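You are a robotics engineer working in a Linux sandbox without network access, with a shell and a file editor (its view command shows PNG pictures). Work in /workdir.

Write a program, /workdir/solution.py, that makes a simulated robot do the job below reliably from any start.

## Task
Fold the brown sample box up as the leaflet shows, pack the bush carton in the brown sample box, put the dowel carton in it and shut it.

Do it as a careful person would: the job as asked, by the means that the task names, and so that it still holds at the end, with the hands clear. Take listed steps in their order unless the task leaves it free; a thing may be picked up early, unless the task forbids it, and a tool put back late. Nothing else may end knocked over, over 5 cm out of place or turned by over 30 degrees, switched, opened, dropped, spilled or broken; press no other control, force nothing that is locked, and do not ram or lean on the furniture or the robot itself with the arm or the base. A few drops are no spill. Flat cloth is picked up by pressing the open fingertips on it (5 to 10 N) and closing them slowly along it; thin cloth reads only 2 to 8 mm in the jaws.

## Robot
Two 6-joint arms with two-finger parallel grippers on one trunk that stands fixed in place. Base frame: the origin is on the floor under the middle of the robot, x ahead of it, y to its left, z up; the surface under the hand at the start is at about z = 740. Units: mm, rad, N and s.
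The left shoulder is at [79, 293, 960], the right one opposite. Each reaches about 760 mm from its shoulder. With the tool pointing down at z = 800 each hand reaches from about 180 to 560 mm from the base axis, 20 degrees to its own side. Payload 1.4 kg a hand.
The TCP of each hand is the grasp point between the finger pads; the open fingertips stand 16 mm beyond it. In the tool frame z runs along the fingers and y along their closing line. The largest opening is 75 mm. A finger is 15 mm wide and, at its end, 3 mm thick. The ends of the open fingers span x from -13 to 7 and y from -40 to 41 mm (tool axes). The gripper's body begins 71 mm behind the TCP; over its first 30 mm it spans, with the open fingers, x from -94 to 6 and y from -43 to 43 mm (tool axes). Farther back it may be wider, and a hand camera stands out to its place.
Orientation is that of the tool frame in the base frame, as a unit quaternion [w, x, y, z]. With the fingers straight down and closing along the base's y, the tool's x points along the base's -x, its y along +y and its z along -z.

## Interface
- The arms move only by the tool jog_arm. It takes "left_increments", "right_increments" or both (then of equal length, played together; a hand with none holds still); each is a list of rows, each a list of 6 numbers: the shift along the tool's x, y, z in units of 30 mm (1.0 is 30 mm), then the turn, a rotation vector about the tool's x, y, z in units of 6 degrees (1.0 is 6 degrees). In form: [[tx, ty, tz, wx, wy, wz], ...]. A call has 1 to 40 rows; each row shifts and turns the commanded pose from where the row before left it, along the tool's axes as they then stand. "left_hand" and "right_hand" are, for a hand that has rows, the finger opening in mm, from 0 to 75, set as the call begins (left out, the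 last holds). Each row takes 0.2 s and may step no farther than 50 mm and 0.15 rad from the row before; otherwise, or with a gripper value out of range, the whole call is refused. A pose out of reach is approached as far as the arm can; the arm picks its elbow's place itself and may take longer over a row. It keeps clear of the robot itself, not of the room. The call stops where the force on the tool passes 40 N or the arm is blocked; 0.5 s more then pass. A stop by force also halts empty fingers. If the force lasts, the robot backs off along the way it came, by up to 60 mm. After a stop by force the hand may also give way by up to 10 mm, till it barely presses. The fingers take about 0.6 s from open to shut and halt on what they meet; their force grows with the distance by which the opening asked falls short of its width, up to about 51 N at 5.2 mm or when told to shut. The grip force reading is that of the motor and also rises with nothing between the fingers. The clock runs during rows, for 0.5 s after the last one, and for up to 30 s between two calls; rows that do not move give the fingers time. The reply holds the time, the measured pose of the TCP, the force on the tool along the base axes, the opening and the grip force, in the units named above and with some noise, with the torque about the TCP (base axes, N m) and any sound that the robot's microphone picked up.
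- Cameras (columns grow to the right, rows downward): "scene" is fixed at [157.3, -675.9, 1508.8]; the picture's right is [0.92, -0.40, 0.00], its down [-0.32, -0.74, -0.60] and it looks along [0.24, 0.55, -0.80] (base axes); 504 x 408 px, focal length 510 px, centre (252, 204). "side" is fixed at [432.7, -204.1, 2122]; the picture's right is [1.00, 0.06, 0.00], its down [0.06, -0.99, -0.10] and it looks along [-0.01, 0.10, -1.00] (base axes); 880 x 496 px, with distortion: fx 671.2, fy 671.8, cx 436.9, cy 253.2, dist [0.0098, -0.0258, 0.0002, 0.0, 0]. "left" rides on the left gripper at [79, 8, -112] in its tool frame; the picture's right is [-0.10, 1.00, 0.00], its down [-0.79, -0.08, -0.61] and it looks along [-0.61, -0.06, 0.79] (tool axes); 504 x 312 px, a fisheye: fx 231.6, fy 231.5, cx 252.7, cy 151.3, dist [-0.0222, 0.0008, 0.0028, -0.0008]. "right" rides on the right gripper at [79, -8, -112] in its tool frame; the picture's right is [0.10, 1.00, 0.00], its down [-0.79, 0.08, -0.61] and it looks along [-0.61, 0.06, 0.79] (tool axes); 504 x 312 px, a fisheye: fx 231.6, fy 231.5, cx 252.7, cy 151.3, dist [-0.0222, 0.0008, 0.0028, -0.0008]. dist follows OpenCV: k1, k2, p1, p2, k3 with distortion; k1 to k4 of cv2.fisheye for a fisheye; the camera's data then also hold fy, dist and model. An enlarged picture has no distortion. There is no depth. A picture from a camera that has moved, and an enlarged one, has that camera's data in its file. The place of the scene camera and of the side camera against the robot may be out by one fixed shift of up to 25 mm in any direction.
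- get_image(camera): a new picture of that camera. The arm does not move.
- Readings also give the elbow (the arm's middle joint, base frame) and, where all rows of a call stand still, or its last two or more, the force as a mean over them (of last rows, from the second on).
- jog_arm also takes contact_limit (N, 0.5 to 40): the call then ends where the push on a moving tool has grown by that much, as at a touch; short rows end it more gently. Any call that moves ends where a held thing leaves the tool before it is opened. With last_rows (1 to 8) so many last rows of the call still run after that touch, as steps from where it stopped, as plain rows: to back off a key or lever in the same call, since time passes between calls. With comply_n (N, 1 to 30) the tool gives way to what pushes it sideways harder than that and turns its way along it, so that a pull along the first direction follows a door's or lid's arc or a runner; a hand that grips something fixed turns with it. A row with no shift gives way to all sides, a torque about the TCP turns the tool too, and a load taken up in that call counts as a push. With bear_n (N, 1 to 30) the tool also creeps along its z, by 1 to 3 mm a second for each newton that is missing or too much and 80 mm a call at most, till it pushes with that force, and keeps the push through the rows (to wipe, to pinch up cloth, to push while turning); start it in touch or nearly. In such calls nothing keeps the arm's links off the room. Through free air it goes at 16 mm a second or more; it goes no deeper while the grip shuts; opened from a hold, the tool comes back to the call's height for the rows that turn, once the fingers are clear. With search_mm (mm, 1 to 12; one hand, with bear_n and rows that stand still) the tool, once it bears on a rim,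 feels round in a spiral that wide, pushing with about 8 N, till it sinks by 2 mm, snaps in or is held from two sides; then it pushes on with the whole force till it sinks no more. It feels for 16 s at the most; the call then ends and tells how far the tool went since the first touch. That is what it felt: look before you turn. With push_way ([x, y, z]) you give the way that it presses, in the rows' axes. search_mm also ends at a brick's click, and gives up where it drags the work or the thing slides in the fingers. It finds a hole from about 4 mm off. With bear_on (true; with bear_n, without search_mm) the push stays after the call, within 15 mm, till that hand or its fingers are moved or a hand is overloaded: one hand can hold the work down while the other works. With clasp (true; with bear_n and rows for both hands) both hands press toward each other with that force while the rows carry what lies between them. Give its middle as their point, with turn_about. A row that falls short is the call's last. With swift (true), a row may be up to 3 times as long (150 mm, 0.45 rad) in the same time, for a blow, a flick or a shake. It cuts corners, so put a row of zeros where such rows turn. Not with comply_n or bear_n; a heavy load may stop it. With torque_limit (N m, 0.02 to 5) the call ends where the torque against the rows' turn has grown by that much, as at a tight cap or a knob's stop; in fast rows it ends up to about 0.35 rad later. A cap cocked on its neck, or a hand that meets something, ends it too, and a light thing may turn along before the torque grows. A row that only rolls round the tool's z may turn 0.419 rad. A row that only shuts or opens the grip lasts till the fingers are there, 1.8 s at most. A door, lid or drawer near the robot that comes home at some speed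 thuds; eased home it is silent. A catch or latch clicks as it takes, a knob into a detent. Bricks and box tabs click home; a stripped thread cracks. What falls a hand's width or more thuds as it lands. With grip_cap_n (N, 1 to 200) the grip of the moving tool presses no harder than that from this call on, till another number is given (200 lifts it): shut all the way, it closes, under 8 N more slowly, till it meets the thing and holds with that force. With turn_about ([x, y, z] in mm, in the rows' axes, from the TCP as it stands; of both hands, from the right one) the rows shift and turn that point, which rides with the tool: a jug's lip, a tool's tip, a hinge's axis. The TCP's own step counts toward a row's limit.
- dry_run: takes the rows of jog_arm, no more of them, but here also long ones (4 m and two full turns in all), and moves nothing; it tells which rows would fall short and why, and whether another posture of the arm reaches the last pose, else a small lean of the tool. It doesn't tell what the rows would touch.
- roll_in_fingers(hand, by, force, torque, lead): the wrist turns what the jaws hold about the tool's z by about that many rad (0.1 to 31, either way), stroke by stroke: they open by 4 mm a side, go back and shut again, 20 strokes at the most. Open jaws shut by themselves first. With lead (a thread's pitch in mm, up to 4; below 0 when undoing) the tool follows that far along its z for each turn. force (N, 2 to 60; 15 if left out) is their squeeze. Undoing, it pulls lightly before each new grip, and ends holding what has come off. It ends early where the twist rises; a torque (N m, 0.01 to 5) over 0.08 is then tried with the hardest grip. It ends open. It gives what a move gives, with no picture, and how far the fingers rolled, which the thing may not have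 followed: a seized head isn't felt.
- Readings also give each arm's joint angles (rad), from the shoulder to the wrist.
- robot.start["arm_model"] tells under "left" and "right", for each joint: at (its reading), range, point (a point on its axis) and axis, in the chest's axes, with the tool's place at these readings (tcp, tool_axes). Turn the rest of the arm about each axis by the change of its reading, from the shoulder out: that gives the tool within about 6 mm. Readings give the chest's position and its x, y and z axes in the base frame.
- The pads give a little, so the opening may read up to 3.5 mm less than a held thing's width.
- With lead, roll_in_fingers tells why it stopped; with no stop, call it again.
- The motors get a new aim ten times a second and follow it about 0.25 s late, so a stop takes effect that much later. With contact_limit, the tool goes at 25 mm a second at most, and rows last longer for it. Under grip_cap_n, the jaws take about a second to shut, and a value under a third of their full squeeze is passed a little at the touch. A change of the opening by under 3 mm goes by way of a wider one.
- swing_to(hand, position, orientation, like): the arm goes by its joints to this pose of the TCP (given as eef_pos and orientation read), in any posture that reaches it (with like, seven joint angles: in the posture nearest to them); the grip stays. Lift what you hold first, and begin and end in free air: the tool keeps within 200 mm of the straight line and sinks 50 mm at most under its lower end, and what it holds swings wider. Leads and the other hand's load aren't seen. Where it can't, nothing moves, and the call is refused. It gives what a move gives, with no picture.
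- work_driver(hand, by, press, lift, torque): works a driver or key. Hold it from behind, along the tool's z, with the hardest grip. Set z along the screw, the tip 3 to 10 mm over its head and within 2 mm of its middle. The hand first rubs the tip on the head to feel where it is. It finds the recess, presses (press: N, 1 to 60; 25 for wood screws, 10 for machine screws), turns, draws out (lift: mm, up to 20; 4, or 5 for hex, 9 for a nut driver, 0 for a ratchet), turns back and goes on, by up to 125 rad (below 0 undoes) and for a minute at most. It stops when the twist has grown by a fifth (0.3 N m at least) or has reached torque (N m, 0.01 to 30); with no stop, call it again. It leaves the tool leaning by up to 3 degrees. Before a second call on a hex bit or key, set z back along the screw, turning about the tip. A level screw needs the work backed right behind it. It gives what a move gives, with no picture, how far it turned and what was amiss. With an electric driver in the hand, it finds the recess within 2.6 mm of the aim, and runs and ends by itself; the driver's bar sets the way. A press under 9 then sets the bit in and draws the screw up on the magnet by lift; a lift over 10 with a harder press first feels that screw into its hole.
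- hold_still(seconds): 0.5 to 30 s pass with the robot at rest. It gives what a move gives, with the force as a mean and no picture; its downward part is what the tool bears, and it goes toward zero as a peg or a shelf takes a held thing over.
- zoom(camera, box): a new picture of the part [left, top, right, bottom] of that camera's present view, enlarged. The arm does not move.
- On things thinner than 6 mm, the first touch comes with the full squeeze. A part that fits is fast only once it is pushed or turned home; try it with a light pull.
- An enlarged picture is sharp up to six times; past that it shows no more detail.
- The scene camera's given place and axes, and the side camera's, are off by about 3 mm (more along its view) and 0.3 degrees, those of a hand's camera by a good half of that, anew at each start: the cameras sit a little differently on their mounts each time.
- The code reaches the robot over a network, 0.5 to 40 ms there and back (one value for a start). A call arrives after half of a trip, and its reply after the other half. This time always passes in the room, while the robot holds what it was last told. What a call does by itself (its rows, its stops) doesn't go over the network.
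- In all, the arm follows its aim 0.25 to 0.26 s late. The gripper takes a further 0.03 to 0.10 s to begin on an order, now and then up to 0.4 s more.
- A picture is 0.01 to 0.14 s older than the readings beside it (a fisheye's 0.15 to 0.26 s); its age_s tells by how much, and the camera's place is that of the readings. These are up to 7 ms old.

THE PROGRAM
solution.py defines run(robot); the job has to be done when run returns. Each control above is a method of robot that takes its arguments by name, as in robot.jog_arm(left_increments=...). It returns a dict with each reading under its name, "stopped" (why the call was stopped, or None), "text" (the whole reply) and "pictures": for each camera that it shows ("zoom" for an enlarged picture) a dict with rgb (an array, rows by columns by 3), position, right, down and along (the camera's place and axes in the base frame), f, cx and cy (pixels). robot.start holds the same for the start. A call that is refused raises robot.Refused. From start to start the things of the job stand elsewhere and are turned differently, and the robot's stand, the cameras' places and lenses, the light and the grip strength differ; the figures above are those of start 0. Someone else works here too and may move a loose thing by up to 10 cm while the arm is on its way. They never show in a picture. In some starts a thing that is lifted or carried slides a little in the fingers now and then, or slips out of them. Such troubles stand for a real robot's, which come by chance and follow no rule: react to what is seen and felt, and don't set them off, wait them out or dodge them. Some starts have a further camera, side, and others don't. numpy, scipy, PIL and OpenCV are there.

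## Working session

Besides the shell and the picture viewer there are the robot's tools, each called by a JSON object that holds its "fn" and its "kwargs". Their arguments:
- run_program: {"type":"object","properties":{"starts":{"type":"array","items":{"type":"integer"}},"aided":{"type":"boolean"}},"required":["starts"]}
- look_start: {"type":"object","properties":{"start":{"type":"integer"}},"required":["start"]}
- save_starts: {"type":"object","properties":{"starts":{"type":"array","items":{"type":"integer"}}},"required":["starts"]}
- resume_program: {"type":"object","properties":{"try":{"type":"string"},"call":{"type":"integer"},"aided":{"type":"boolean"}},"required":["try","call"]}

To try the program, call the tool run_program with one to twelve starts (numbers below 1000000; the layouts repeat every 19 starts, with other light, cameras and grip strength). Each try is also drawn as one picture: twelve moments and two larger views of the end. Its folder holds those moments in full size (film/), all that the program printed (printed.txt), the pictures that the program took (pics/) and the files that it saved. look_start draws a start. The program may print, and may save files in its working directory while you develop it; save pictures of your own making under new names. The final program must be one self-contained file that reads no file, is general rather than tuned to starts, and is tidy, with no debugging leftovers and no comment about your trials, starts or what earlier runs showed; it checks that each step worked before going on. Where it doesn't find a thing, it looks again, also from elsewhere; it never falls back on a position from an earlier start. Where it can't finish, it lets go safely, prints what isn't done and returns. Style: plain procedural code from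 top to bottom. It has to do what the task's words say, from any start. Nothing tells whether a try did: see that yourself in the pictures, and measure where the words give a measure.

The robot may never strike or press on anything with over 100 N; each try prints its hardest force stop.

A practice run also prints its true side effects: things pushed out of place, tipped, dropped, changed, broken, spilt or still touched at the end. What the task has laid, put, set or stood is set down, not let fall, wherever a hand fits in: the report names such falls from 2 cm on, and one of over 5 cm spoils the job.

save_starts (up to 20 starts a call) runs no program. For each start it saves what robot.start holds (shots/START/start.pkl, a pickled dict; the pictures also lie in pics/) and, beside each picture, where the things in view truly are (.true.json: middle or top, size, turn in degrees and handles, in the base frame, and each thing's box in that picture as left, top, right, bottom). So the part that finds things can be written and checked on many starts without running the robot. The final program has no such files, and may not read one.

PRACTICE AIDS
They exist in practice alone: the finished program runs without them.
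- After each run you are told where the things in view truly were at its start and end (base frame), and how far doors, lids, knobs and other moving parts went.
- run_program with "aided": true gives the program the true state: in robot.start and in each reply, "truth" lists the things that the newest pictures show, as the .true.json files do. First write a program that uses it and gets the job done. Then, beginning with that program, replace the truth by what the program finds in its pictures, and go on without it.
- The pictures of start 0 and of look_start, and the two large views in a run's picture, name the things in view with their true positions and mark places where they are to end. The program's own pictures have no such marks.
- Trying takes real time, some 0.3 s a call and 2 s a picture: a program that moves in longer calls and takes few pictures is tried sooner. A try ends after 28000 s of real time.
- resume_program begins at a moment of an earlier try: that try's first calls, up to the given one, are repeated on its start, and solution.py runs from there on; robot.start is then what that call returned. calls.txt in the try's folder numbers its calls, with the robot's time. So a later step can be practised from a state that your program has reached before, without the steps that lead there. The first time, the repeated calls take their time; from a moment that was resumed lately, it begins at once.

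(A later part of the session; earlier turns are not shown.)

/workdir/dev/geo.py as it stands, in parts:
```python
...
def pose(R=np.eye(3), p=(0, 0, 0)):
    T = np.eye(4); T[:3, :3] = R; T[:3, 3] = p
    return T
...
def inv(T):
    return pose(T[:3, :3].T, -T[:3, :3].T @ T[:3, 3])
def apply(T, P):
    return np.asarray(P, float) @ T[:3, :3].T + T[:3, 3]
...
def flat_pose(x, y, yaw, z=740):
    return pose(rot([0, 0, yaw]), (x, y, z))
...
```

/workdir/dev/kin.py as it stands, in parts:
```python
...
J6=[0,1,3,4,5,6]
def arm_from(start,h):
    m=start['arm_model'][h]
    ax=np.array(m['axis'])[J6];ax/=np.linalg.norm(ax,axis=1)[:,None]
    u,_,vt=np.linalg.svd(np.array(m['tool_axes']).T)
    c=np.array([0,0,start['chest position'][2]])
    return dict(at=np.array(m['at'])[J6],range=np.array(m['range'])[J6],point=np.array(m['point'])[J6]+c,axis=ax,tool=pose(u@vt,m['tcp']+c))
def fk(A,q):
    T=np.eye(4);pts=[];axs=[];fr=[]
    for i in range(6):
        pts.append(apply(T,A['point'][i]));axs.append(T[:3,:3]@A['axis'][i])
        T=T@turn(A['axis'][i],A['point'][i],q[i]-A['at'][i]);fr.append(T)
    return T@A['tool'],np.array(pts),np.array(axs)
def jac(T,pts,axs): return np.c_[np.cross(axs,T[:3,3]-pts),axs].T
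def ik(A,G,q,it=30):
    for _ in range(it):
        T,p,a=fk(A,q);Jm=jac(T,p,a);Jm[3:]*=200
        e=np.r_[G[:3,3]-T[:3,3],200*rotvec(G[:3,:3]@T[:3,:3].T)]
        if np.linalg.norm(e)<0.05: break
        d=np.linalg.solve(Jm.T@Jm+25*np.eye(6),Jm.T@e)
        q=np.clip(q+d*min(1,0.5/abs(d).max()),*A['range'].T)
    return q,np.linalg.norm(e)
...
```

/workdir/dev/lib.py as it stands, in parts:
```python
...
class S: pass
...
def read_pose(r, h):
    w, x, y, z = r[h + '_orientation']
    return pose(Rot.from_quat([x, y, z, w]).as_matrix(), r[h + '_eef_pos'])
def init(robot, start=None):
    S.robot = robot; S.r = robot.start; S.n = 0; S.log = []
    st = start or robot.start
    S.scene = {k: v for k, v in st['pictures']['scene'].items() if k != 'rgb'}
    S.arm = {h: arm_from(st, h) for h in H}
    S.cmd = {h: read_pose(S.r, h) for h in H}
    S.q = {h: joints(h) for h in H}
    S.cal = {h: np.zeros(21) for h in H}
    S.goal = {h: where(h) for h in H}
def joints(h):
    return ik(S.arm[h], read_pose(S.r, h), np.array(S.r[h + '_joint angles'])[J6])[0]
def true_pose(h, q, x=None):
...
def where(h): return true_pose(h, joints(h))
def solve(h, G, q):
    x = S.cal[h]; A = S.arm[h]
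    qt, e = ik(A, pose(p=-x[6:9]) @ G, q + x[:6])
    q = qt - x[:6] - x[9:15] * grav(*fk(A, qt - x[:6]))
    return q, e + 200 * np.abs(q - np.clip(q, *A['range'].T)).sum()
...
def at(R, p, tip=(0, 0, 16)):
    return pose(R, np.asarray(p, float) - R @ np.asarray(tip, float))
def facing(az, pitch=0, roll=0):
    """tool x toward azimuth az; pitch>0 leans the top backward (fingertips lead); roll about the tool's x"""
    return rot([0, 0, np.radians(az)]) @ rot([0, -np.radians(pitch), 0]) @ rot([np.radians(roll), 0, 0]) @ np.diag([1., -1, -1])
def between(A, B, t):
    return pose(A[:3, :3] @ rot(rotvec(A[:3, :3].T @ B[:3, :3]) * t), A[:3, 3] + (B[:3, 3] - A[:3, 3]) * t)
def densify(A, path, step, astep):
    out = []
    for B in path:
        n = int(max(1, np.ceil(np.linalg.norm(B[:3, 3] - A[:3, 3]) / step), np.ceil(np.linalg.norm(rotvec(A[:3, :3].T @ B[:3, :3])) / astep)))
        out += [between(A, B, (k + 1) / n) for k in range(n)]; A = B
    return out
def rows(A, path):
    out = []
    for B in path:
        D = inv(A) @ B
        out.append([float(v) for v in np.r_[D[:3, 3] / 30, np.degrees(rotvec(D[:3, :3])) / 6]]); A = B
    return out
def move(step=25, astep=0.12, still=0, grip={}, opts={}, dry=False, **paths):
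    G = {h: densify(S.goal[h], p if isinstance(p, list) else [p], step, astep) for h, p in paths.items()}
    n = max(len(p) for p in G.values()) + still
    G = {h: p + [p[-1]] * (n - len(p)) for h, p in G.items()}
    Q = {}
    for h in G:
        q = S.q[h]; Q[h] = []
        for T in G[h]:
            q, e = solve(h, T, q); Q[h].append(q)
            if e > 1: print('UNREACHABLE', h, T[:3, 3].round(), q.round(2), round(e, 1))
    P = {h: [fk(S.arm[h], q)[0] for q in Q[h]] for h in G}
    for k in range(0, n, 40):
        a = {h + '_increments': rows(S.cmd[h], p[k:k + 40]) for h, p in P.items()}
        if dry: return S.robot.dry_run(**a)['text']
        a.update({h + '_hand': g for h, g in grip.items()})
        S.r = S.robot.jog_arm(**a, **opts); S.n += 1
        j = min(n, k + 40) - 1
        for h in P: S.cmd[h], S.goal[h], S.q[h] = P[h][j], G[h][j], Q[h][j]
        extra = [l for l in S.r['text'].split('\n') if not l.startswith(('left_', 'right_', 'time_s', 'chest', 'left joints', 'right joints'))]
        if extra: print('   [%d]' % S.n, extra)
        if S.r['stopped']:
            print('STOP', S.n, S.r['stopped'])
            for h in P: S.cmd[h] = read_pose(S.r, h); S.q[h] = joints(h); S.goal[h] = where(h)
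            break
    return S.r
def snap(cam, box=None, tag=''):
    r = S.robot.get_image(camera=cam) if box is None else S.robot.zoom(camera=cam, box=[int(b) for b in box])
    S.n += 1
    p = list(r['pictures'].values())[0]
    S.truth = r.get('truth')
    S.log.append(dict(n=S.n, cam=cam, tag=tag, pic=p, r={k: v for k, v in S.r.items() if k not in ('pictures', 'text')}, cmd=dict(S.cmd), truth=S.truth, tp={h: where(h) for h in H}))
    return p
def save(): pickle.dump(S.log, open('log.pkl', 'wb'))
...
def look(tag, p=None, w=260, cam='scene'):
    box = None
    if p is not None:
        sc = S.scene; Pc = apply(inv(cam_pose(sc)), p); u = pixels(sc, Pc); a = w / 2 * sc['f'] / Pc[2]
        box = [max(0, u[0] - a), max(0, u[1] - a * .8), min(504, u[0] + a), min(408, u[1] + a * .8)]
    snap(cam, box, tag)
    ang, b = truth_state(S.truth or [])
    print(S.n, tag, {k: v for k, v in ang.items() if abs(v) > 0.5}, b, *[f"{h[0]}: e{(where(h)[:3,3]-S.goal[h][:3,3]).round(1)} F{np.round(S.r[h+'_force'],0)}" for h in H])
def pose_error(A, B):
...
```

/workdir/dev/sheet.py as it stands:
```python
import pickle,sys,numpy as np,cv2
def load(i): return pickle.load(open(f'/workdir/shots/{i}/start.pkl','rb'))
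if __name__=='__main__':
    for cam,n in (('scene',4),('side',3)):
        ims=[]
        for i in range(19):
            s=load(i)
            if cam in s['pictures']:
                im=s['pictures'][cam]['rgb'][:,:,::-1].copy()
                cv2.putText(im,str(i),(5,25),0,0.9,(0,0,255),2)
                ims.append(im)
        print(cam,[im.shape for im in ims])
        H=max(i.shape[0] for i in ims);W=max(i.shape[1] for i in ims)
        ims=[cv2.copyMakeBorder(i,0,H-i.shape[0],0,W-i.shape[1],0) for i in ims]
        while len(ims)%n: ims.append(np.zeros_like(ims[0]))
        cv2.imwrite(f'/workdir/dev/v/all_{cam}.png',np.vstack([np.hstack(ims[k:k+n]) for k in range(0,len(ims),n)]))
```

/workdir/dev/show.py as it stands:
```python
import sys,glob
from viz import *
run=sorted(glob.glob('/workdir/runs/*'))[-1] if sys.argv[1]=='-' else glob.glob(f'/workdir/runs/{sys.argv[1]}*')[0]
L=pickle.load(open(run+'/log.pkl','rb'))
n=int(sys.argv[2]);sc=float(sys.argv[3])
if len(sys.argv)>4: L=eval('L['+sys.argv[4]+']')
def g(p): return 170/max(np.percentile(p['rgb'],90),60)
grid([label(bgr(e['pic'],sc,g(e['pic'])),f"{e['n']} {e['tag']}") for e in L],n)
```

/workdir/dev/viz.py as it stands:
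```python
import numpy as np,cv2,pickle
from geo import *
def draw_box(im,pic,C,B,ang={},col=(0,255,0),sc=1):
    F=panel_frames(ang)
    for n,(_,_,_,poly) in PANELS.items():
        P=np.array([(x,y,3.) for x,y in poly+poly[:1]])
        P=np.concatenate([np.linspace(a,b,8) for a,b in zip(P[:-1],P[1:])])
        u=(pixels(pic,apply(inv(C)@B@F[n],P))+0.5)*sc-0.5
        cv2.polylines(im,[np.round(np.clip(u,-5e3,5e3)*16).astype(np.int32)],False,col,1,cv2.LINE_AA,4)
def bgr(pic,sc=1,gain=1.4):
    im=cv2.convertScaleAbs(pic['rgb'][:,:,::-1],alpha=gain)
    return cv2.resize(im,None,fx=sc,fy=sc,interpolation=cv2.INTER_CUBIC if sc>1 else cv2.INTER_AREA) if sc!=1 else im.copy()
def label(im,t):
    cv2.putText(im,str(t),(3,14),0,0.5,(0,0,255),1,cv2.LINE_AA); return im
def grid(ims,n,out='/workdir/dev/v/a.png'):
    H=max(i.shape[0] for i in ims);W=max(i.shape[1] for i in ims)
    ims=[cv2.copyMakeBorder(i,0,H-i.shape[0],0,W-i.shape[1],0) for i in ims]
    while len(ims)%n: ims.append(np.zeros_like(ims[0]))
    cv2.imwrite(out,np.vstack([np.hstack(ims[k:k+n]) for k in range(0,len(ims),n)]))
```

View /workdir/dev/v/a.png

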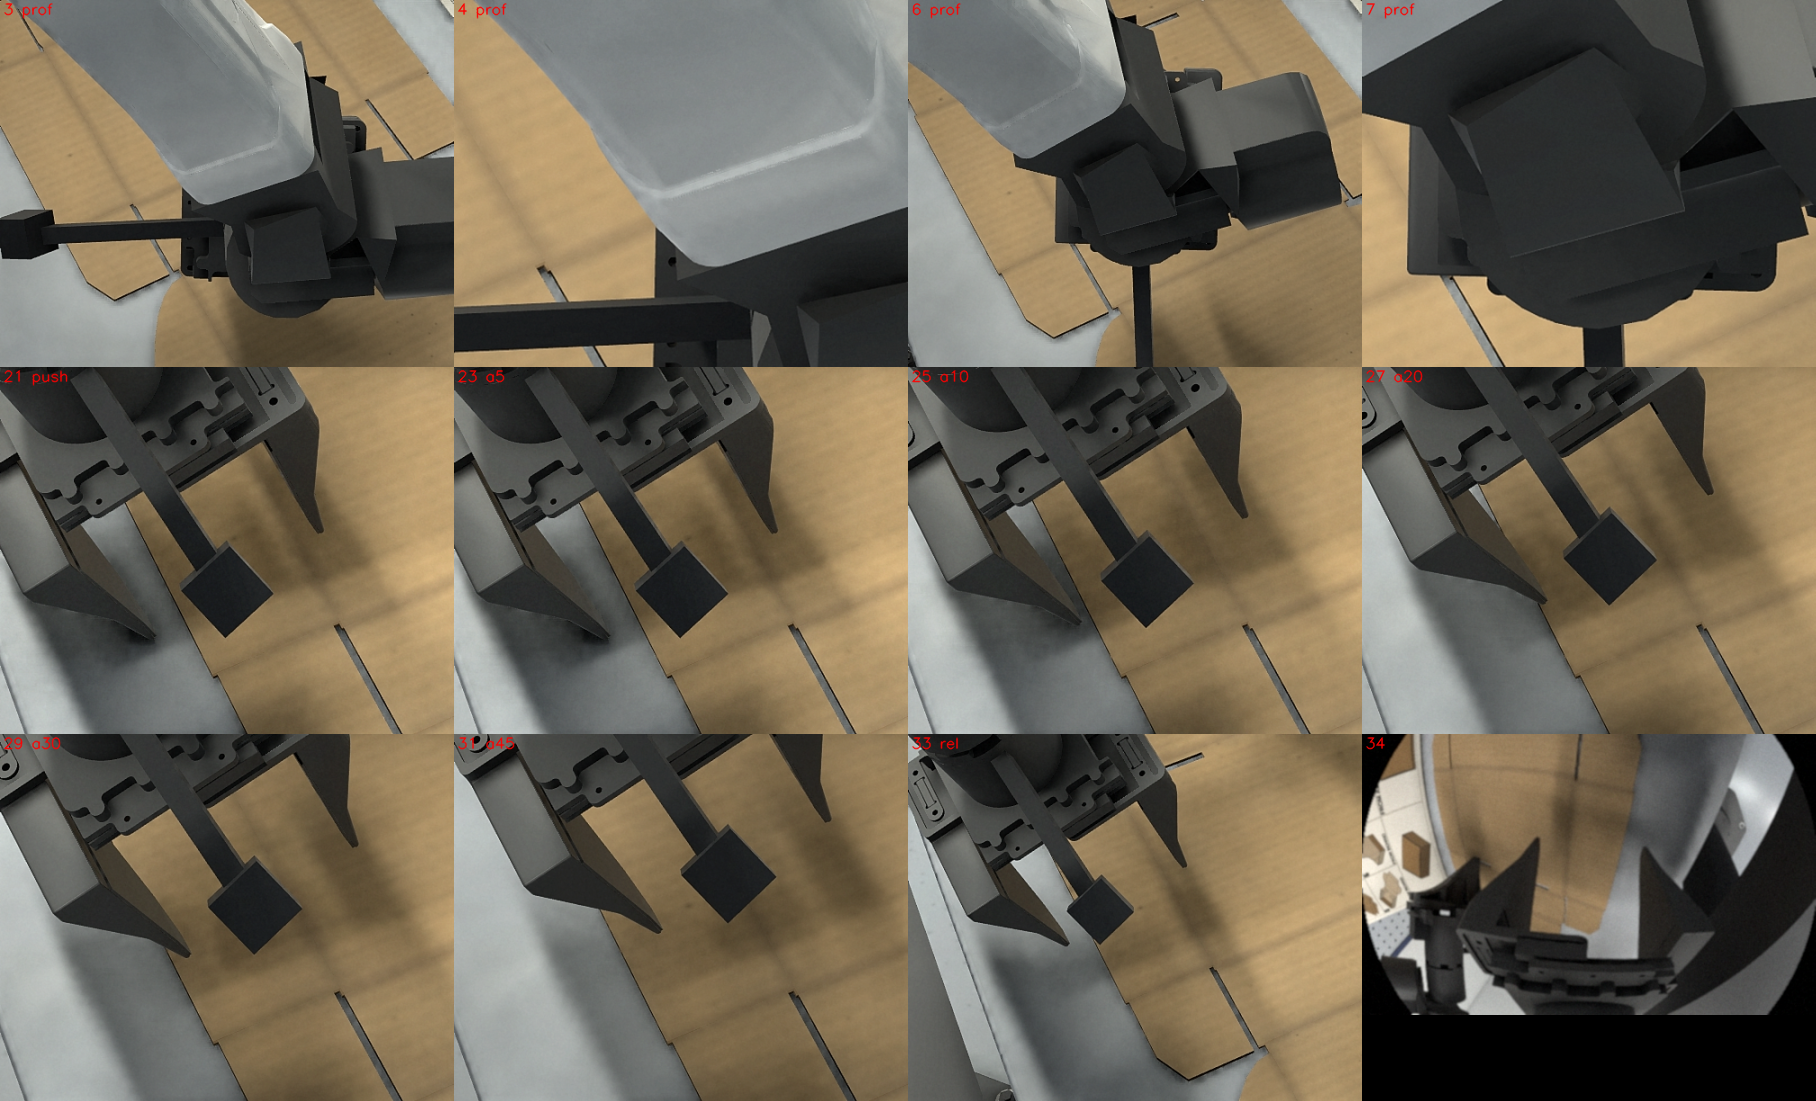

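```bash
cd /workdir/dev; python3 - <<'E'
from lib import *
from sheet import load
st=load(0);A={h:arm_from(st,h) for h in H}
X=[];Y=[]
for run in ('005','008','012'):
  import glob
  for e in pickle.load(open(glob.glob(f'../runs/{run}*')[0]+'/log.pkl','rb')):
    for h in H:
        if run=='005' and h=='left' or run=='008' and h=='left': continue
        r=e['r'];q0=np.array(r[h+'_joint angles'])[J6]
        q=ik(A[h],read_pose(r,h),q0)[0];qc=ik(A[h],e['cmd'][h],q0)[0]
        Jm=jac(*fk(A[h],q));Jm[:3]/=1000
        tau=Jm.T@np.r_[r[h+'_force'],r[h+'_wrist_torque']]
        X.append(q-qc);Y.append(tau)
        if run!='005' and e['tag'] in('push','a5','a10'): print(h,np.degrees(q-qc).round(2),tau.round(2))
X=np.array(X);Y=np.array(Y)
print((X*Y).sum(0)/(X*X).sum(0))
print(np.degrees(X[:37]).std(0).round(2),Y[:37].std(0).round(2),abs(Y[:37]).max(0).round(2))
print(np.c_[np.degrees(X[:37:3]),Y[:37:3]].round(2))
E
```

```text
right [ 1.09 -3.52 -1.63  8.65 -0.63  1.25] [ 1.   -4.49 -1.55  1.5  -0.22  0.26]
right [ 0.96 -2.65 -1.67  7.92 -0.8   1.07] [ 1.13 -4.5  -1.94  1.22 -0.32  0.21]
right [ 1.   -2.07 -1.44  6.99 -0.83  1.04] [ 0.94 -3.57 -1.82  0.76 -0.29  0.15]
left [ 0.02 -2.54 -0.39 -1.17  0.13  0.37] [ 0.31 -3.2  -1.04 -0.21 -0.2   0.13]
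right [ 0.89 -1.92 -0.05  4.61 -1.29  1.3 ] [ 0.82 -1.11  0.81  1.24 -0.32  0.27]
left [ 0.02 -2.54 -0.39 -1.17  0.13  0.37] [ 0.15 -2.97 -0.59  0.02 -0.2   0.09]
right [ 0.62 -0.47  0.09  3.   -1.59  1.07] [ 0.89 -0.5   0.48  0.69 -0.54  0.26]
left [ 0.03 -2.52 -0.41 -1.16  0.14  0.37] [ 0.21 -2.76 -0.69 -0.04 -0.18  0.08]
right [ 0.26  0.35 -0.03  0.9  -1.    0.67] [ 0.3   0.14 -0.19 -0.15 -0.36  0.05]
[45.55974616 65.94952324 66.19943651  8.79145675  9.39753835  7.31608055]
[0.15 0.35 0.29 0.31 0.31 0.36] [0.25 0.24 0.61 0.42 0.12 0.05] [0.77 0.59 1.8  1.25 0.27 0.1 ]
[[ 0.02 -0.14 -0.2   0.13  0.2  -0.08  0.17 -0.3  -0.24 -0.01 -0.14  0.1 ]
 [ 0.1   0.53 -0.59  0.59  0.03 -0.6   0.09 -0.08 -0.57 -0.41  0.02 -0.06]
 [ 0.4   0.22 -0.22 -0.23  0.61  0.53  0.37  0.09 -0.42 -0.44 -0.17 -0.04]
 [-0.12 -0.14 -0.19  0.11 -0.26  0.41 -0.25  0.18  0.63  0.47 -0.    0.04]
 [ 0.02 -0.44  0.32 -0.34 -0.08  0.12  0.1  -0.01 -0.31 -0.31 -0.02  0.  ]
 [-0.01  0.56 -0.28 -0.05 -0.09  0.36  0.21 -0.47 -1.8  -1.25 -0.03 -0.09]
 [ 0.11  0.57 -0.59  0.57 -0.35 -0.13  0.    0.13 -0.11 -0.17 -0.04 -0.02]
 [-0.1  -0.26 -0.01 -0.5  -0.23  0.44 -0.15  0.29  0.16 -0.06 -0.02  0.02]
 [ 0.18 -0.18  0.2  -0.41  0.32  0.3  -0.09  0.07 -0.14 -0.14  0.05  0.04]
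 [ 0.07 -0.2   0.21 -0.24  0.39  0.44  0.16  0.49  0.6   0.21 -0.08  0.05]
 [ 0.37 -0.41  0.49 -0.64  0.66  0.02  0.28 -0.01  0.58  0.44 -0.12 -0.  ]
 [-0.01 -0.41  0.3  -0.48  0.4   0.4  -0.21 -0.33 -0.39 -0.14  0.11 -0.  ]
 [ 0.02 -0.13  0.11 -0.25  0.08  0.5  -0.28 -0.15 -0.13 -0.04  0.08  0.06]]
```

```bash
cd /workdir
cd dev; python3 - <<'E'
s=open('lib.py').read()
a=s.index('def move(');b=s.index('def snap(')
s=s[:a]+'''GAIN = np.array([80, 80, 80, 10, 10, 10.])
def push(F, T, tip=(0, 0, 16)):
    """a waypoint: pose T and the wrench about the TCP of force F (world, N) exerted at tip"""
    F = np.asarray(F, float)
    return T, np.r_[F, np.cross(T[:3, :3] @ tip, F) / 1000]
def move(step=25, astep=0.12, still=0, grip={}, opts={}, dry=False, **paths):
    G = {}
    for h, p in paths.items():
        A, wa = S.goal[h], S.push[h]; G[h] = []
        for w in p if isinstance(p, list) else [p]:
            B, wb = w if isinstance(w, tuple) else (w, np.zeros(6))
            seg = densify(A, [B], step, astep)
            m = max(len(seg), int(np.ceil(np.linalg.norm((wb - wa)[:3]) / 2)))
            G[h] += [(between(A, B, k / m), wa + (wb - wa) * k / m) for k in range(1, m + 1)]
            A, wa = B, wb
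    n = max(len(p) for p in G.values()) + still
    G = {h: p + [p[-1]] * (n - len(p)) for h, p in G.items()}
    Q = {}; P = {}
    for h in G:
        q = S.q[h]; Q[h] = []; P[h] = []
        for T, w in G[h]:
            q, e = solve(h, T, q); Q[h].append(q)
            if e > 1: raise RuntimeError(f'UNREACHABLE {h} {T[:3, 3].round()} {q.round(2)} {e:.1f}')
            Jm = jac(*fk(S.arm[h], q)); Jm[:3] /= 1000
            qc = q + Jm.T @ w / GAIN
            qk = np.clip(qc, S.arm[h]['range'][:, 0] + 0.01, S.arm[h]['range'][:, 1] - 0.01)
            if abs(qk - qc).max() > 0.011: print('push clipped', qc.round(2))
            P[h].append(fk(S.arm[h], qk)[0])
    for k in range(0, n, 40):
        a = {h + '_increments': rows(S.cmd[h], p[k:k + 40]) for h, p in P.items()}
        if dry: return S.robot.dry_run(**a)['text']
        a.update({h + '_hand': g for h, g in grip.items()})
        S.r = S.robot.jog_arm(**a, **opts); S.n += 1
        j = min(n, k + 40) - 1
        for h in P: S.cmd[h], (S.goal[h], S.push[h]), S.q[h] = P[h][j], G[h][j], Q[h][j]
        extra = [l for l in S.r['text'].split('\\n') if not l.startswith(('left_', 'right_', 'time_s', 'chest', 'left joints', 'right joints'))]
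        if extra: print('   [%d]' % S.n, extra)
        if S.r['stopped'] or 'out of reach' in S.r['text']:
            print('STOP', S.n, S.r['stopped'])
            for h in P: S.cmd[h] = read_pose(S.r, h); S.q[h] = joints(h); S.goal[h] = where(h); S.push[h] = np.zeros(6)
            break
    return S.r
def felt(h):
    """force that the tool exerts, from the servo deflection"""
    q = joints(h); qc = ik(S.arm[h], S.cmd[h], q)[0]
    Jm = jac(*fk(S.arm[h], q))[:3] / 1000
    wgt = 1 / np.array([.5, .5, .5, .08, .08, .08])
    return np.linalg.lstsq(Jm.T * wgt[:, None], GAIN * (qc - q) * wgt, rcond=None)[0]
'''+s[b:]
s=s.replace("    S.goal = {h: where(h) for h in H}\n","    S.goal = {h: where(h) for h in H}\n    S.push = {h: np.zeros(6) for h in H}\n")
s=s.replace("F{np.round(S.r[h+'_force'],0)}","F{felt(h).round(1)}")
open('lib.py','w').write(s)
E
cd ..; cat > solution.py <<'E'
import sys; sys.path.insert(0,'/workdir/dev')
from lib import *
def run(robot):
  try:
    init(robot)
    S.cal=pickle.load(open('/workdir/dev/cal_0.pkl','rb'));S.goal={h:where(h) for h in H}
    B=flat_pose(*np.load('/workdir/dev/true_poses.npy')[0])
    def P(R,p,tip=(0,0,16),F=(0,0,0)): return push(B[:3,:3]@F,B@at(R,p,tip),tip)
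    def rep(t,h,tip=(0,0,16)): print(t,(inv(B)@where(h)@[*tip,1])[:3].round(1),(B[:3,:3].T@felt(h)).round(1))
    snap('scene',tag='full')
    for R,g in ((facing(156,0,25),40),(facing(-114,25,0),40)):
        move(right=pose(R,(290,-270,830)),grip={'right':g},still=2)
        look('prof',apply(where('right'),[-20,0,-50]),260)
        look('prof',apply(where('right'),[0,0,-10]),120)
    RL=facing(-65,-40)
    RR=facing(90,0,20)
    tip=(0,37.5,16);y=45
    move(right=P(RR,(156,y,70),tip),grip={'right':75})
    move(left=P(RL,(-40,-50,60)),grip={'left':0})
    move(left=P(RL,(-40,-50,4)),step=10)
    move(left=P(RL,(-40,-50,4),F=(0,0,-12)),step=5,still=2);rep('hold','left')
    move(right=[P(RR,(151,y,10),tip),P(RR,(151,y,3),tip,(0,0,-1))],step=10,still=2);rep('dn','right',tip)
    c=apply(B,[120,y,20])
    for f in (2,4):
        move(right=P(RR,(146,y,3),tip,(-f,0,-1)),step=3,still=2);rep(f,'right',tip)
    look('push',c,180)
    def arc(a,r=54): 
        a=np.radians(a);return P(RR,(91.5+r*np.cos(a),y,55*np.sin(a)+3),tip,(-4*np.cos(a),0,1-4*np.sin(a)))
    for a in (3,6,10,20,30,45):
        move(right=arc(a),step=3,still=2);rep(a,'right',tip)
        look(f'a{a}',c,180)
    move(right=P(RR,(160,y,40),tip),step=5,still=2)
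    look('rel',c)
  finally: save()
E
```

```text
(no output)
```

{"fn": "run_program", "kwargs": {"starts": [0], "aided": true}}

```text
start 0: the program ran to its end; ended at 33 s after 29 calls; force stops 0; side effects: sample box is still touched; picture: runs/013_start0/film.png
truly, at the start (base frame, mm): brown sample box middle [389.0, -144.0, 741.0], turned -175.0 degrees; bush carton middle [468.0, 199.0, 748.0], turned 18.0 degrees; brown sample box inside top [389.0, -146.0, 743.0], turned -175.0 degrees; dowel carton middle [366.0, 298.0, 748.0], turned -1.0 degrees; brown sample box inner wall middle [376.0, 21.0, 741.0], turned to -0.0 degrees (shut 90.0, open 0.0); brown sample box wall top middle [378.0, -10.0, 741.0], turned to -0.0 degrees (shut 90.0, open 0.0); brown sample box right side middle [270.0, -154.0, 741.0], turned to -0.0 degrees (shut 90.0, open 0.0); brown sample box right front ear middle [262.0, -52.0, 741.0], turned to -0.0 degrees (shut 90.0, open 0.0); brown sample box front wall middle [381.0, -40.0, 741.0], turned to -0.0 degrees (shut 90.0, open 0.0); brown sample box right back ear middle [279.0, -256.0, 741.0], turned to 0.0 degrees (shut 90.0, open 0.0); brown sample box left front ear middle [499.0, -32.0, 741.0], turned to -0.0 degrees (shut 90.0, open 0.0); brown sample box back wall middle [398.0, -248.0, 741.0], turned to -0.0 degrees (shut 90.0, open 0.0); brown sample box left side middle [508.0, -135.0, 741.0], turned to -0.0 degrees (shut 90.0, open 0.0); brown sample box right lid wing middle [298.0, -359.0, 741.0], turned to 0.0 degrees (shut 90.0, open 0.0); brown sample box lid middle [406.0, -347.0, 741.0], turned to 0.0 degrees (shut 90.0, open 0.0); brown sample box left back ear middle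 [516.0, -237.0, 741.0], turned to 0.0 degrees (shut 90.0, open 0.0)
truly, at the end (base frame, mm): brown sample box middle [390.0, -145.0, 741.0], turned -175.0 degrees; bush carton middle [468.0, 199.0, 748.0], turned 18.0 degrees; brown sample box inside top [391.0, -146.0, 743.0], turned -175.0 degrees; dowel carton middle [366.0, 298.0, 748.0], turned -1.0 degrees; brown sample box front wall middle [381.0, -41.0, 742.0], turned to 0.0 degrees (shut 90.0, open 0.0); brown sample box right side middle [272.0, -156.0, 742.0], turned to 0.9 degrees (shut 90.0, open 0.0); brown sample box wall top middle [378.0, -10.0, 742.0], turned to -0.0 degrees (shut 90.0, open 0.0); brown sample box right back ear middle [282.0, -258.0, 742.0], turned to 0.0 degrees (shut 90.0, open 0.0); brown sample box left front ear middle [499.0, -31.0, 742.0], turned to 0.0 degrees (shut 90.0, open 0.0); brown sample box left side middle [509.0, -133.0, 741.0], turned to 0.0 degrees (shut 90.0, open 0.0); brown sample box inner wall middle [375.0, 20.0, 742.0], turned to -0.0 degrees (shut 90.0, open 0.0); brown sample box back wall middle [400.0, -249.0, 741.0], turned to 0.0 degrees (shut 90.0, open 0.0); brown sample box right front ear middle [262.0, -54.0, 742.0], turned to 0.0 degrees (shut 90.0, open 0.0); brown sample box right lid wing middle [303.0, -361.0, 742.0], turned to 0.0 degrees (shut 90.0, open 0.0); brown sample box left back ear middle [519.0, -236.0, 742.0], turned to 0.0 degrees (shut 90.0, open 0.0); brown sample box lid middle [410.0, -347.0, 742.0], turned to -0.0 degrees (shut 90.0, open 0.0)
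truly, parts that move: brown sample box inner wall turns from 90 (shut) to 0 (open) degrees: -0 at the start, -0 to -0 on the way, -0 at the end; brown sample box wall top turns from 90 (shut) to 0 (open) degrees: -0 at the start, -0 to -0 on the way, -0 at the end; brown sample box right side turns from 90 (shut) to 0 (open) degrees: -0 at the start, -0 to 1.3 on the way, 0.9 at the end; brown sample box right front ear turns from 90 (shut) to 0 (open) degrees: -0 at the start, -0 to -0 on the way, 0 at the end; brown sample box front wall turns from 90 (shut) to 0 (open) degrees: -0 at the start, -0 to -0 on the way, 0 at the end; brown sample box right back ear turns from 90 (shut) to 0 (open) degrees: 0 at the start, 0 to 0 on the way, 0 at the end; brown sample box left front ear turns from 90 (shut) to 0 (open) degrees: -0 at the start, -0 to -0 on the way, 0 at the end; brown sample box back wall turns from 90 (shut) to 0 (open) degrees: -0 at the start, -0 to -0 on the way, 0 at the end
3 prof {} [389.0, -144.0, 741.0, -175.0, 0] l: e[-0.   0.2 -0. ] F[-0. -0. -0.] r: e[0.6 0.9 1.7] F[-0.3 -0.4 -1.4]
4 prof {} [389.0, -144.0, 741.0, -175.0, 0] l: e[-0.   0.2 -0. ] F[-0. -0. -0.] r: e[0.6 0.9 1.7] F[-0.3 -0.4 -1.4]
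6 prof {} [389.0, -144.0, 741.0, -175.0, 0] l: e[-0.   0.2 -0. ] F[-0. -0. -0.] r: e[-0.8 -1.2 -0.5] F[0.2 0.5 0.7]
7 prof {} [389.0, -144.0, 741.0, -175.0, 0] l: e[-0.   0.2 -0. ] F[-0. -0. -0.] r: e[-0.8 -1.2 -0.5] F[0.2 0.5 0.7]
hold [-37.4 -54.4   0.8] [ -0.1   0.3 -12.4]
dn [152.7  45.6   3.4] [-1.4  0.2 -3. ]
2 [144.8  43.8   3.4] [-2.6  0.1 -2.3]
4 [143.   45.4   4.2] [-4.3 -0.2 -1.5]
15 push {} [390.0, -145.0, 741.0, -175.0, 0] l: e[-2.6  3.9 -3.1] F[  0.   -0.1 -12.3] r: e[ 2.6 -0.1  1.6] F[ 4.2  0.5 -1.5]
3 [142.1  45.4   6.2] [-2.7 -0.4  2.5]
17 a3 {'side+': 1.3} [390.0, -145.0, 741.0, -175.0, 0] l: e[-2.5  3.9 -3.1] F[  0.   -0.1 -12.3] r: e[ 2.8 -0.1  0.8] F[2.7 0.6 2.5]
6 [121.8  34.2  15.9] [-1.   0.2 -0.1]
19 a6 {'side+': 0.9} [391.0, -145.0, 741.0, -175.0, 0] l: e[-2.5  3.9 -3.1] F[  0.   -0.1 -12.3] r: e[19.9 11.4  9.7] F[ 1.  -0.1 -0.1]
10 [119.1  33.1  19.5] [0.9 0.1 1.7]
21 a10 {'side+': 0.9} [391.0, -145.0, 741.0, -175.0, 0] l: e[-2.5  3.9 -3.1] F[  0.   -0.1 -12.3] r: e[21.6 12.8  9.8] F[-0.9 -0.2  1.7]
20 [118.8  35.2  28.1] [ 0.8 -0.2  1.4]
23 a20 {'side+': 0.9} [391.0, -145.0, 741.0, -175.0, 0] l: e[-2.5  3.9 -3.1] F[  0.   -0.1 -12.3] r: e[20.  10.6  9. ] F[-0.8  0.1  1.4]
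30 [117.7  37.8  35.7] [ 1.1 -0.3  1.6]
25 a30 {'side+': 0.9} [390.0, -145.0, 741.0, -175.0, 0] l: e[-2.5  3.9 -3.1] F[  0.   -0.1 -12.3] r: e[17.6  8.   7.5] F[-1.1  0.2  1.6]
45 [116.2  39.8  43.7] [ 1.1 -0.1  2.1]
27 a45 {'side+': 0.9} [390.0, -145.0, 741.0, -175.0, 0] l: e[-2.5  3.9 -3.1] F[  0.   -0.1 -12.3] r: e[11.5  5.5  3.4] F[-1.1  0.   2.1]
29 rel {'side+': 0.9} [390.0, -145.0, 741.0, -175.0, 0] l: e[-2.6  3.9 -3.1] F[  0.   -0.1 -12.3] r: e[ 0.8  0.5 -0.3] F[-0.8 -0.1  1.5]
```

```bash
cd /workdir/dev; python3 show.py - 4 0.9 1:
```

```text
(no output)
```

View /workdir/dev/v/a.png

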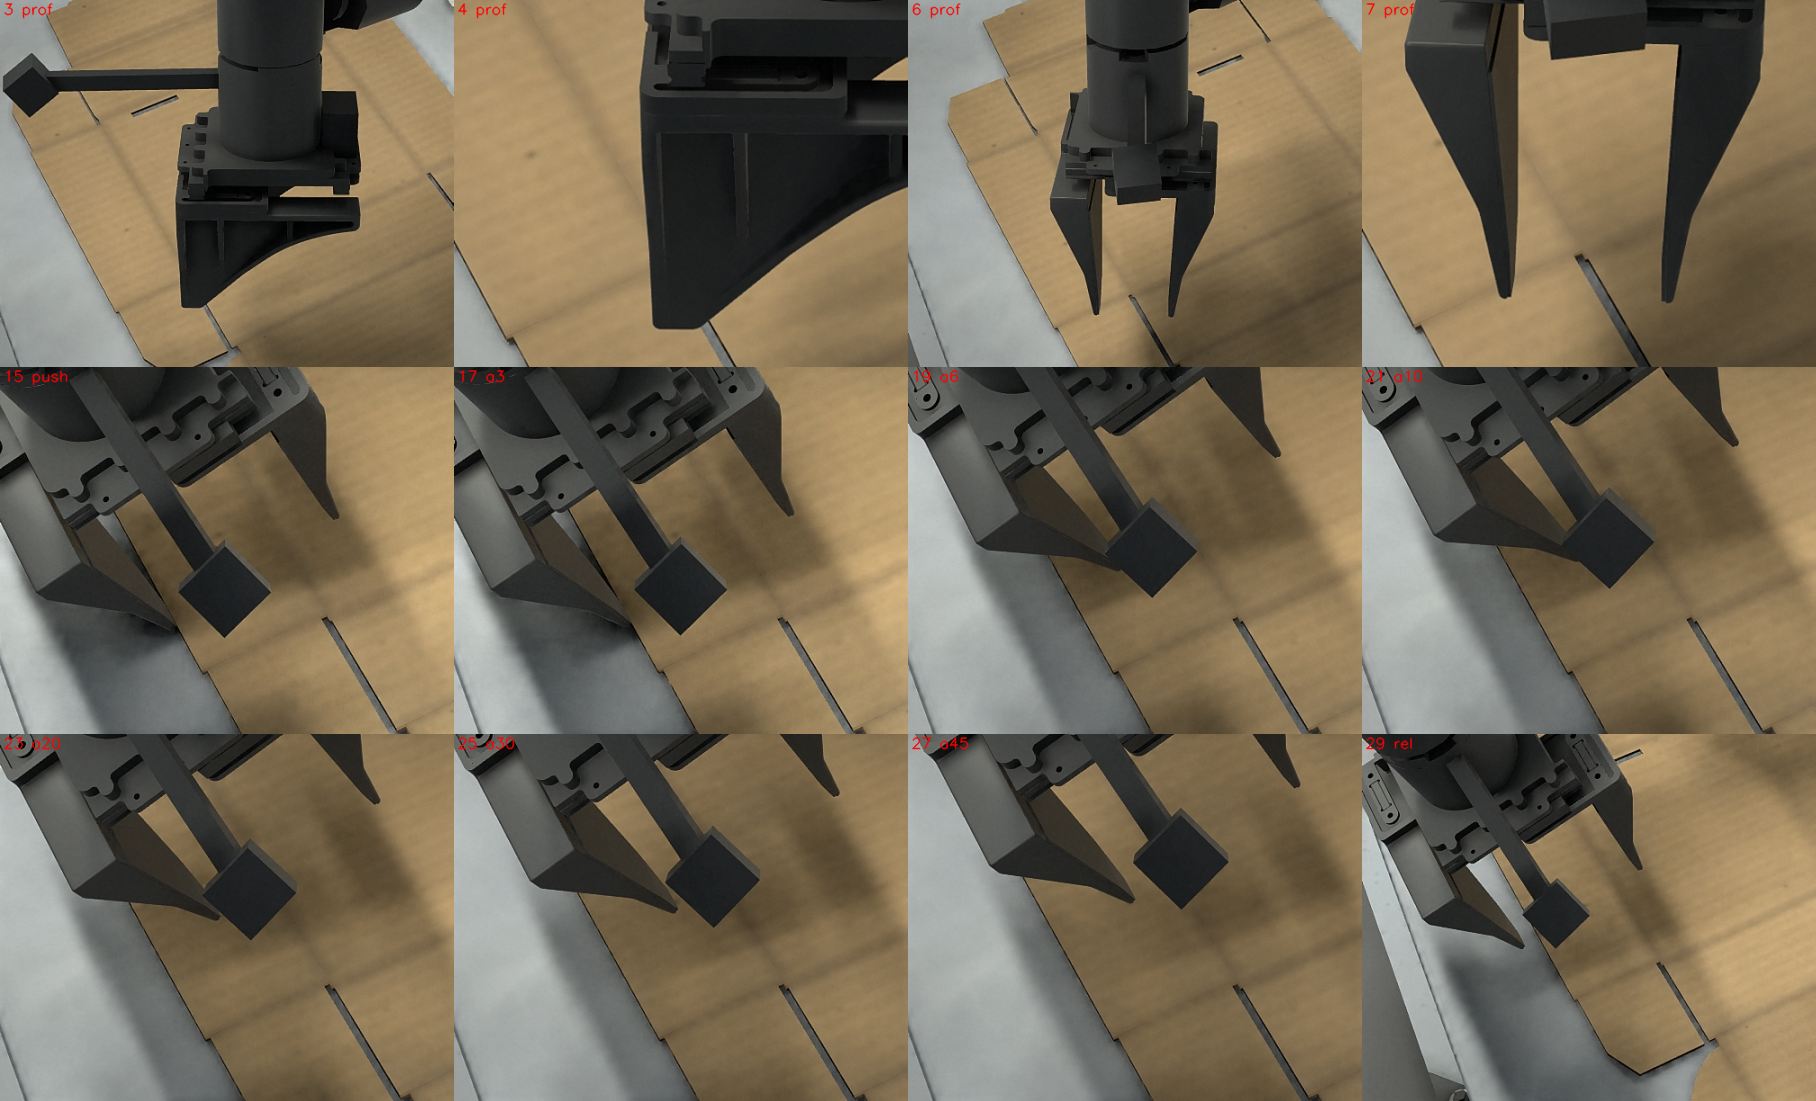

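```bash
cd /workdir; ls; ls dev runs; cat solution.py
```

```text
dev
pics
runs
shots
solution.py
start0
dev:
__pycache__
cal0.pkl
cal1.py
cal2.py
cal_0.pkl
coll.pkl
coll.py
geo.py
kin.py
lib.py
m.py
ortho0.py
sheet.py
show.py
true_poses.npy
v
vis0.py
viz.py

runs:
002_start5
003_start0
004_start0
005_start0
006_start0
007_start0
008_start0
009_start0
010_start0
011_start0
012_start0
013_start0
import sys; sys.path.insert(0,'/workdir/dev')
from lib import *
def run(robot):
  try:
    init(robot)
    S.cal=pickle.load(open('/workdir/dev/cal_0.pkl','rb'));S.goal={h:where(h) for h in H}
    B=flat_pose(*np.load('/workdir/dev/true_poses.npy')[0])
    def P(R,p,tip=(0,0,16),F=(0,0,0)): return push(B[:3,:3]@F,B@at(R,p,tip),tip)
    def rep(t,h,tip=(0,0,16)): print(t,(inv(B)@where(h)@[*tip,1])[:3].round(1),(B[:3,:3].T@felt(h)).round(1))
    snap('scene',tag='full')
    for R,g in ((facing(156,0,25),40),(facing(-114,25,0),40)):
        move(right=pose(R,(290,-270,830)),grip={'right':g},still=2)
        look('prof',apply(where('right'),[-20,0,-50]),260)
        look('prof',apply(where('right'),[0,0,-10]),120)
    RL=facing(-65,-40)
    RR=facing(90,0,20)
    tip=(0,37.5,16);y=45
    move(right=P(RR,(156,y,70),tip),grip={'right':75})
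    move(left=P(RL,(-40,-50,60)),grip={'left':0})
    move(left=P(RL,(-40,-50,4)),step=10)
    move(left=P(RL,(-40,-50,4),F=(0,0,-12)),step=5,still=2);rep('hold','left')
    move(right=[P(RR,(151,y,10),tip),P(RR,(151,y,3),tip,(0,0,-1))],step=10,still=2);rep('dn','right',tip)
    c=apply(B,[120,y,20])
    for f in (2,4):
        move(right=P(RR,(146,y,3),tip,(-f,0,-1)),step=3,still=2);rep(f,'right',tip)
    look('push',c,180)
    def arc(a,r=54): 
        a=np.radians(a);return P(RR,(91.5+r*np.cos(a),y,55*np.sin(a)+3),tip,(-4*np.cos(a),0,1-4*np.sin(a)))
    for a in (3,6,10,20,30,45):
        move(right=arc(a),step=3,still=2);rep(a,'right',tip)
        look(f'a{a}',c,180)
    move(right=P(RR,(160,y,40),tip),step=5,still=2)
    look('rel',c)
  finally: save()
```

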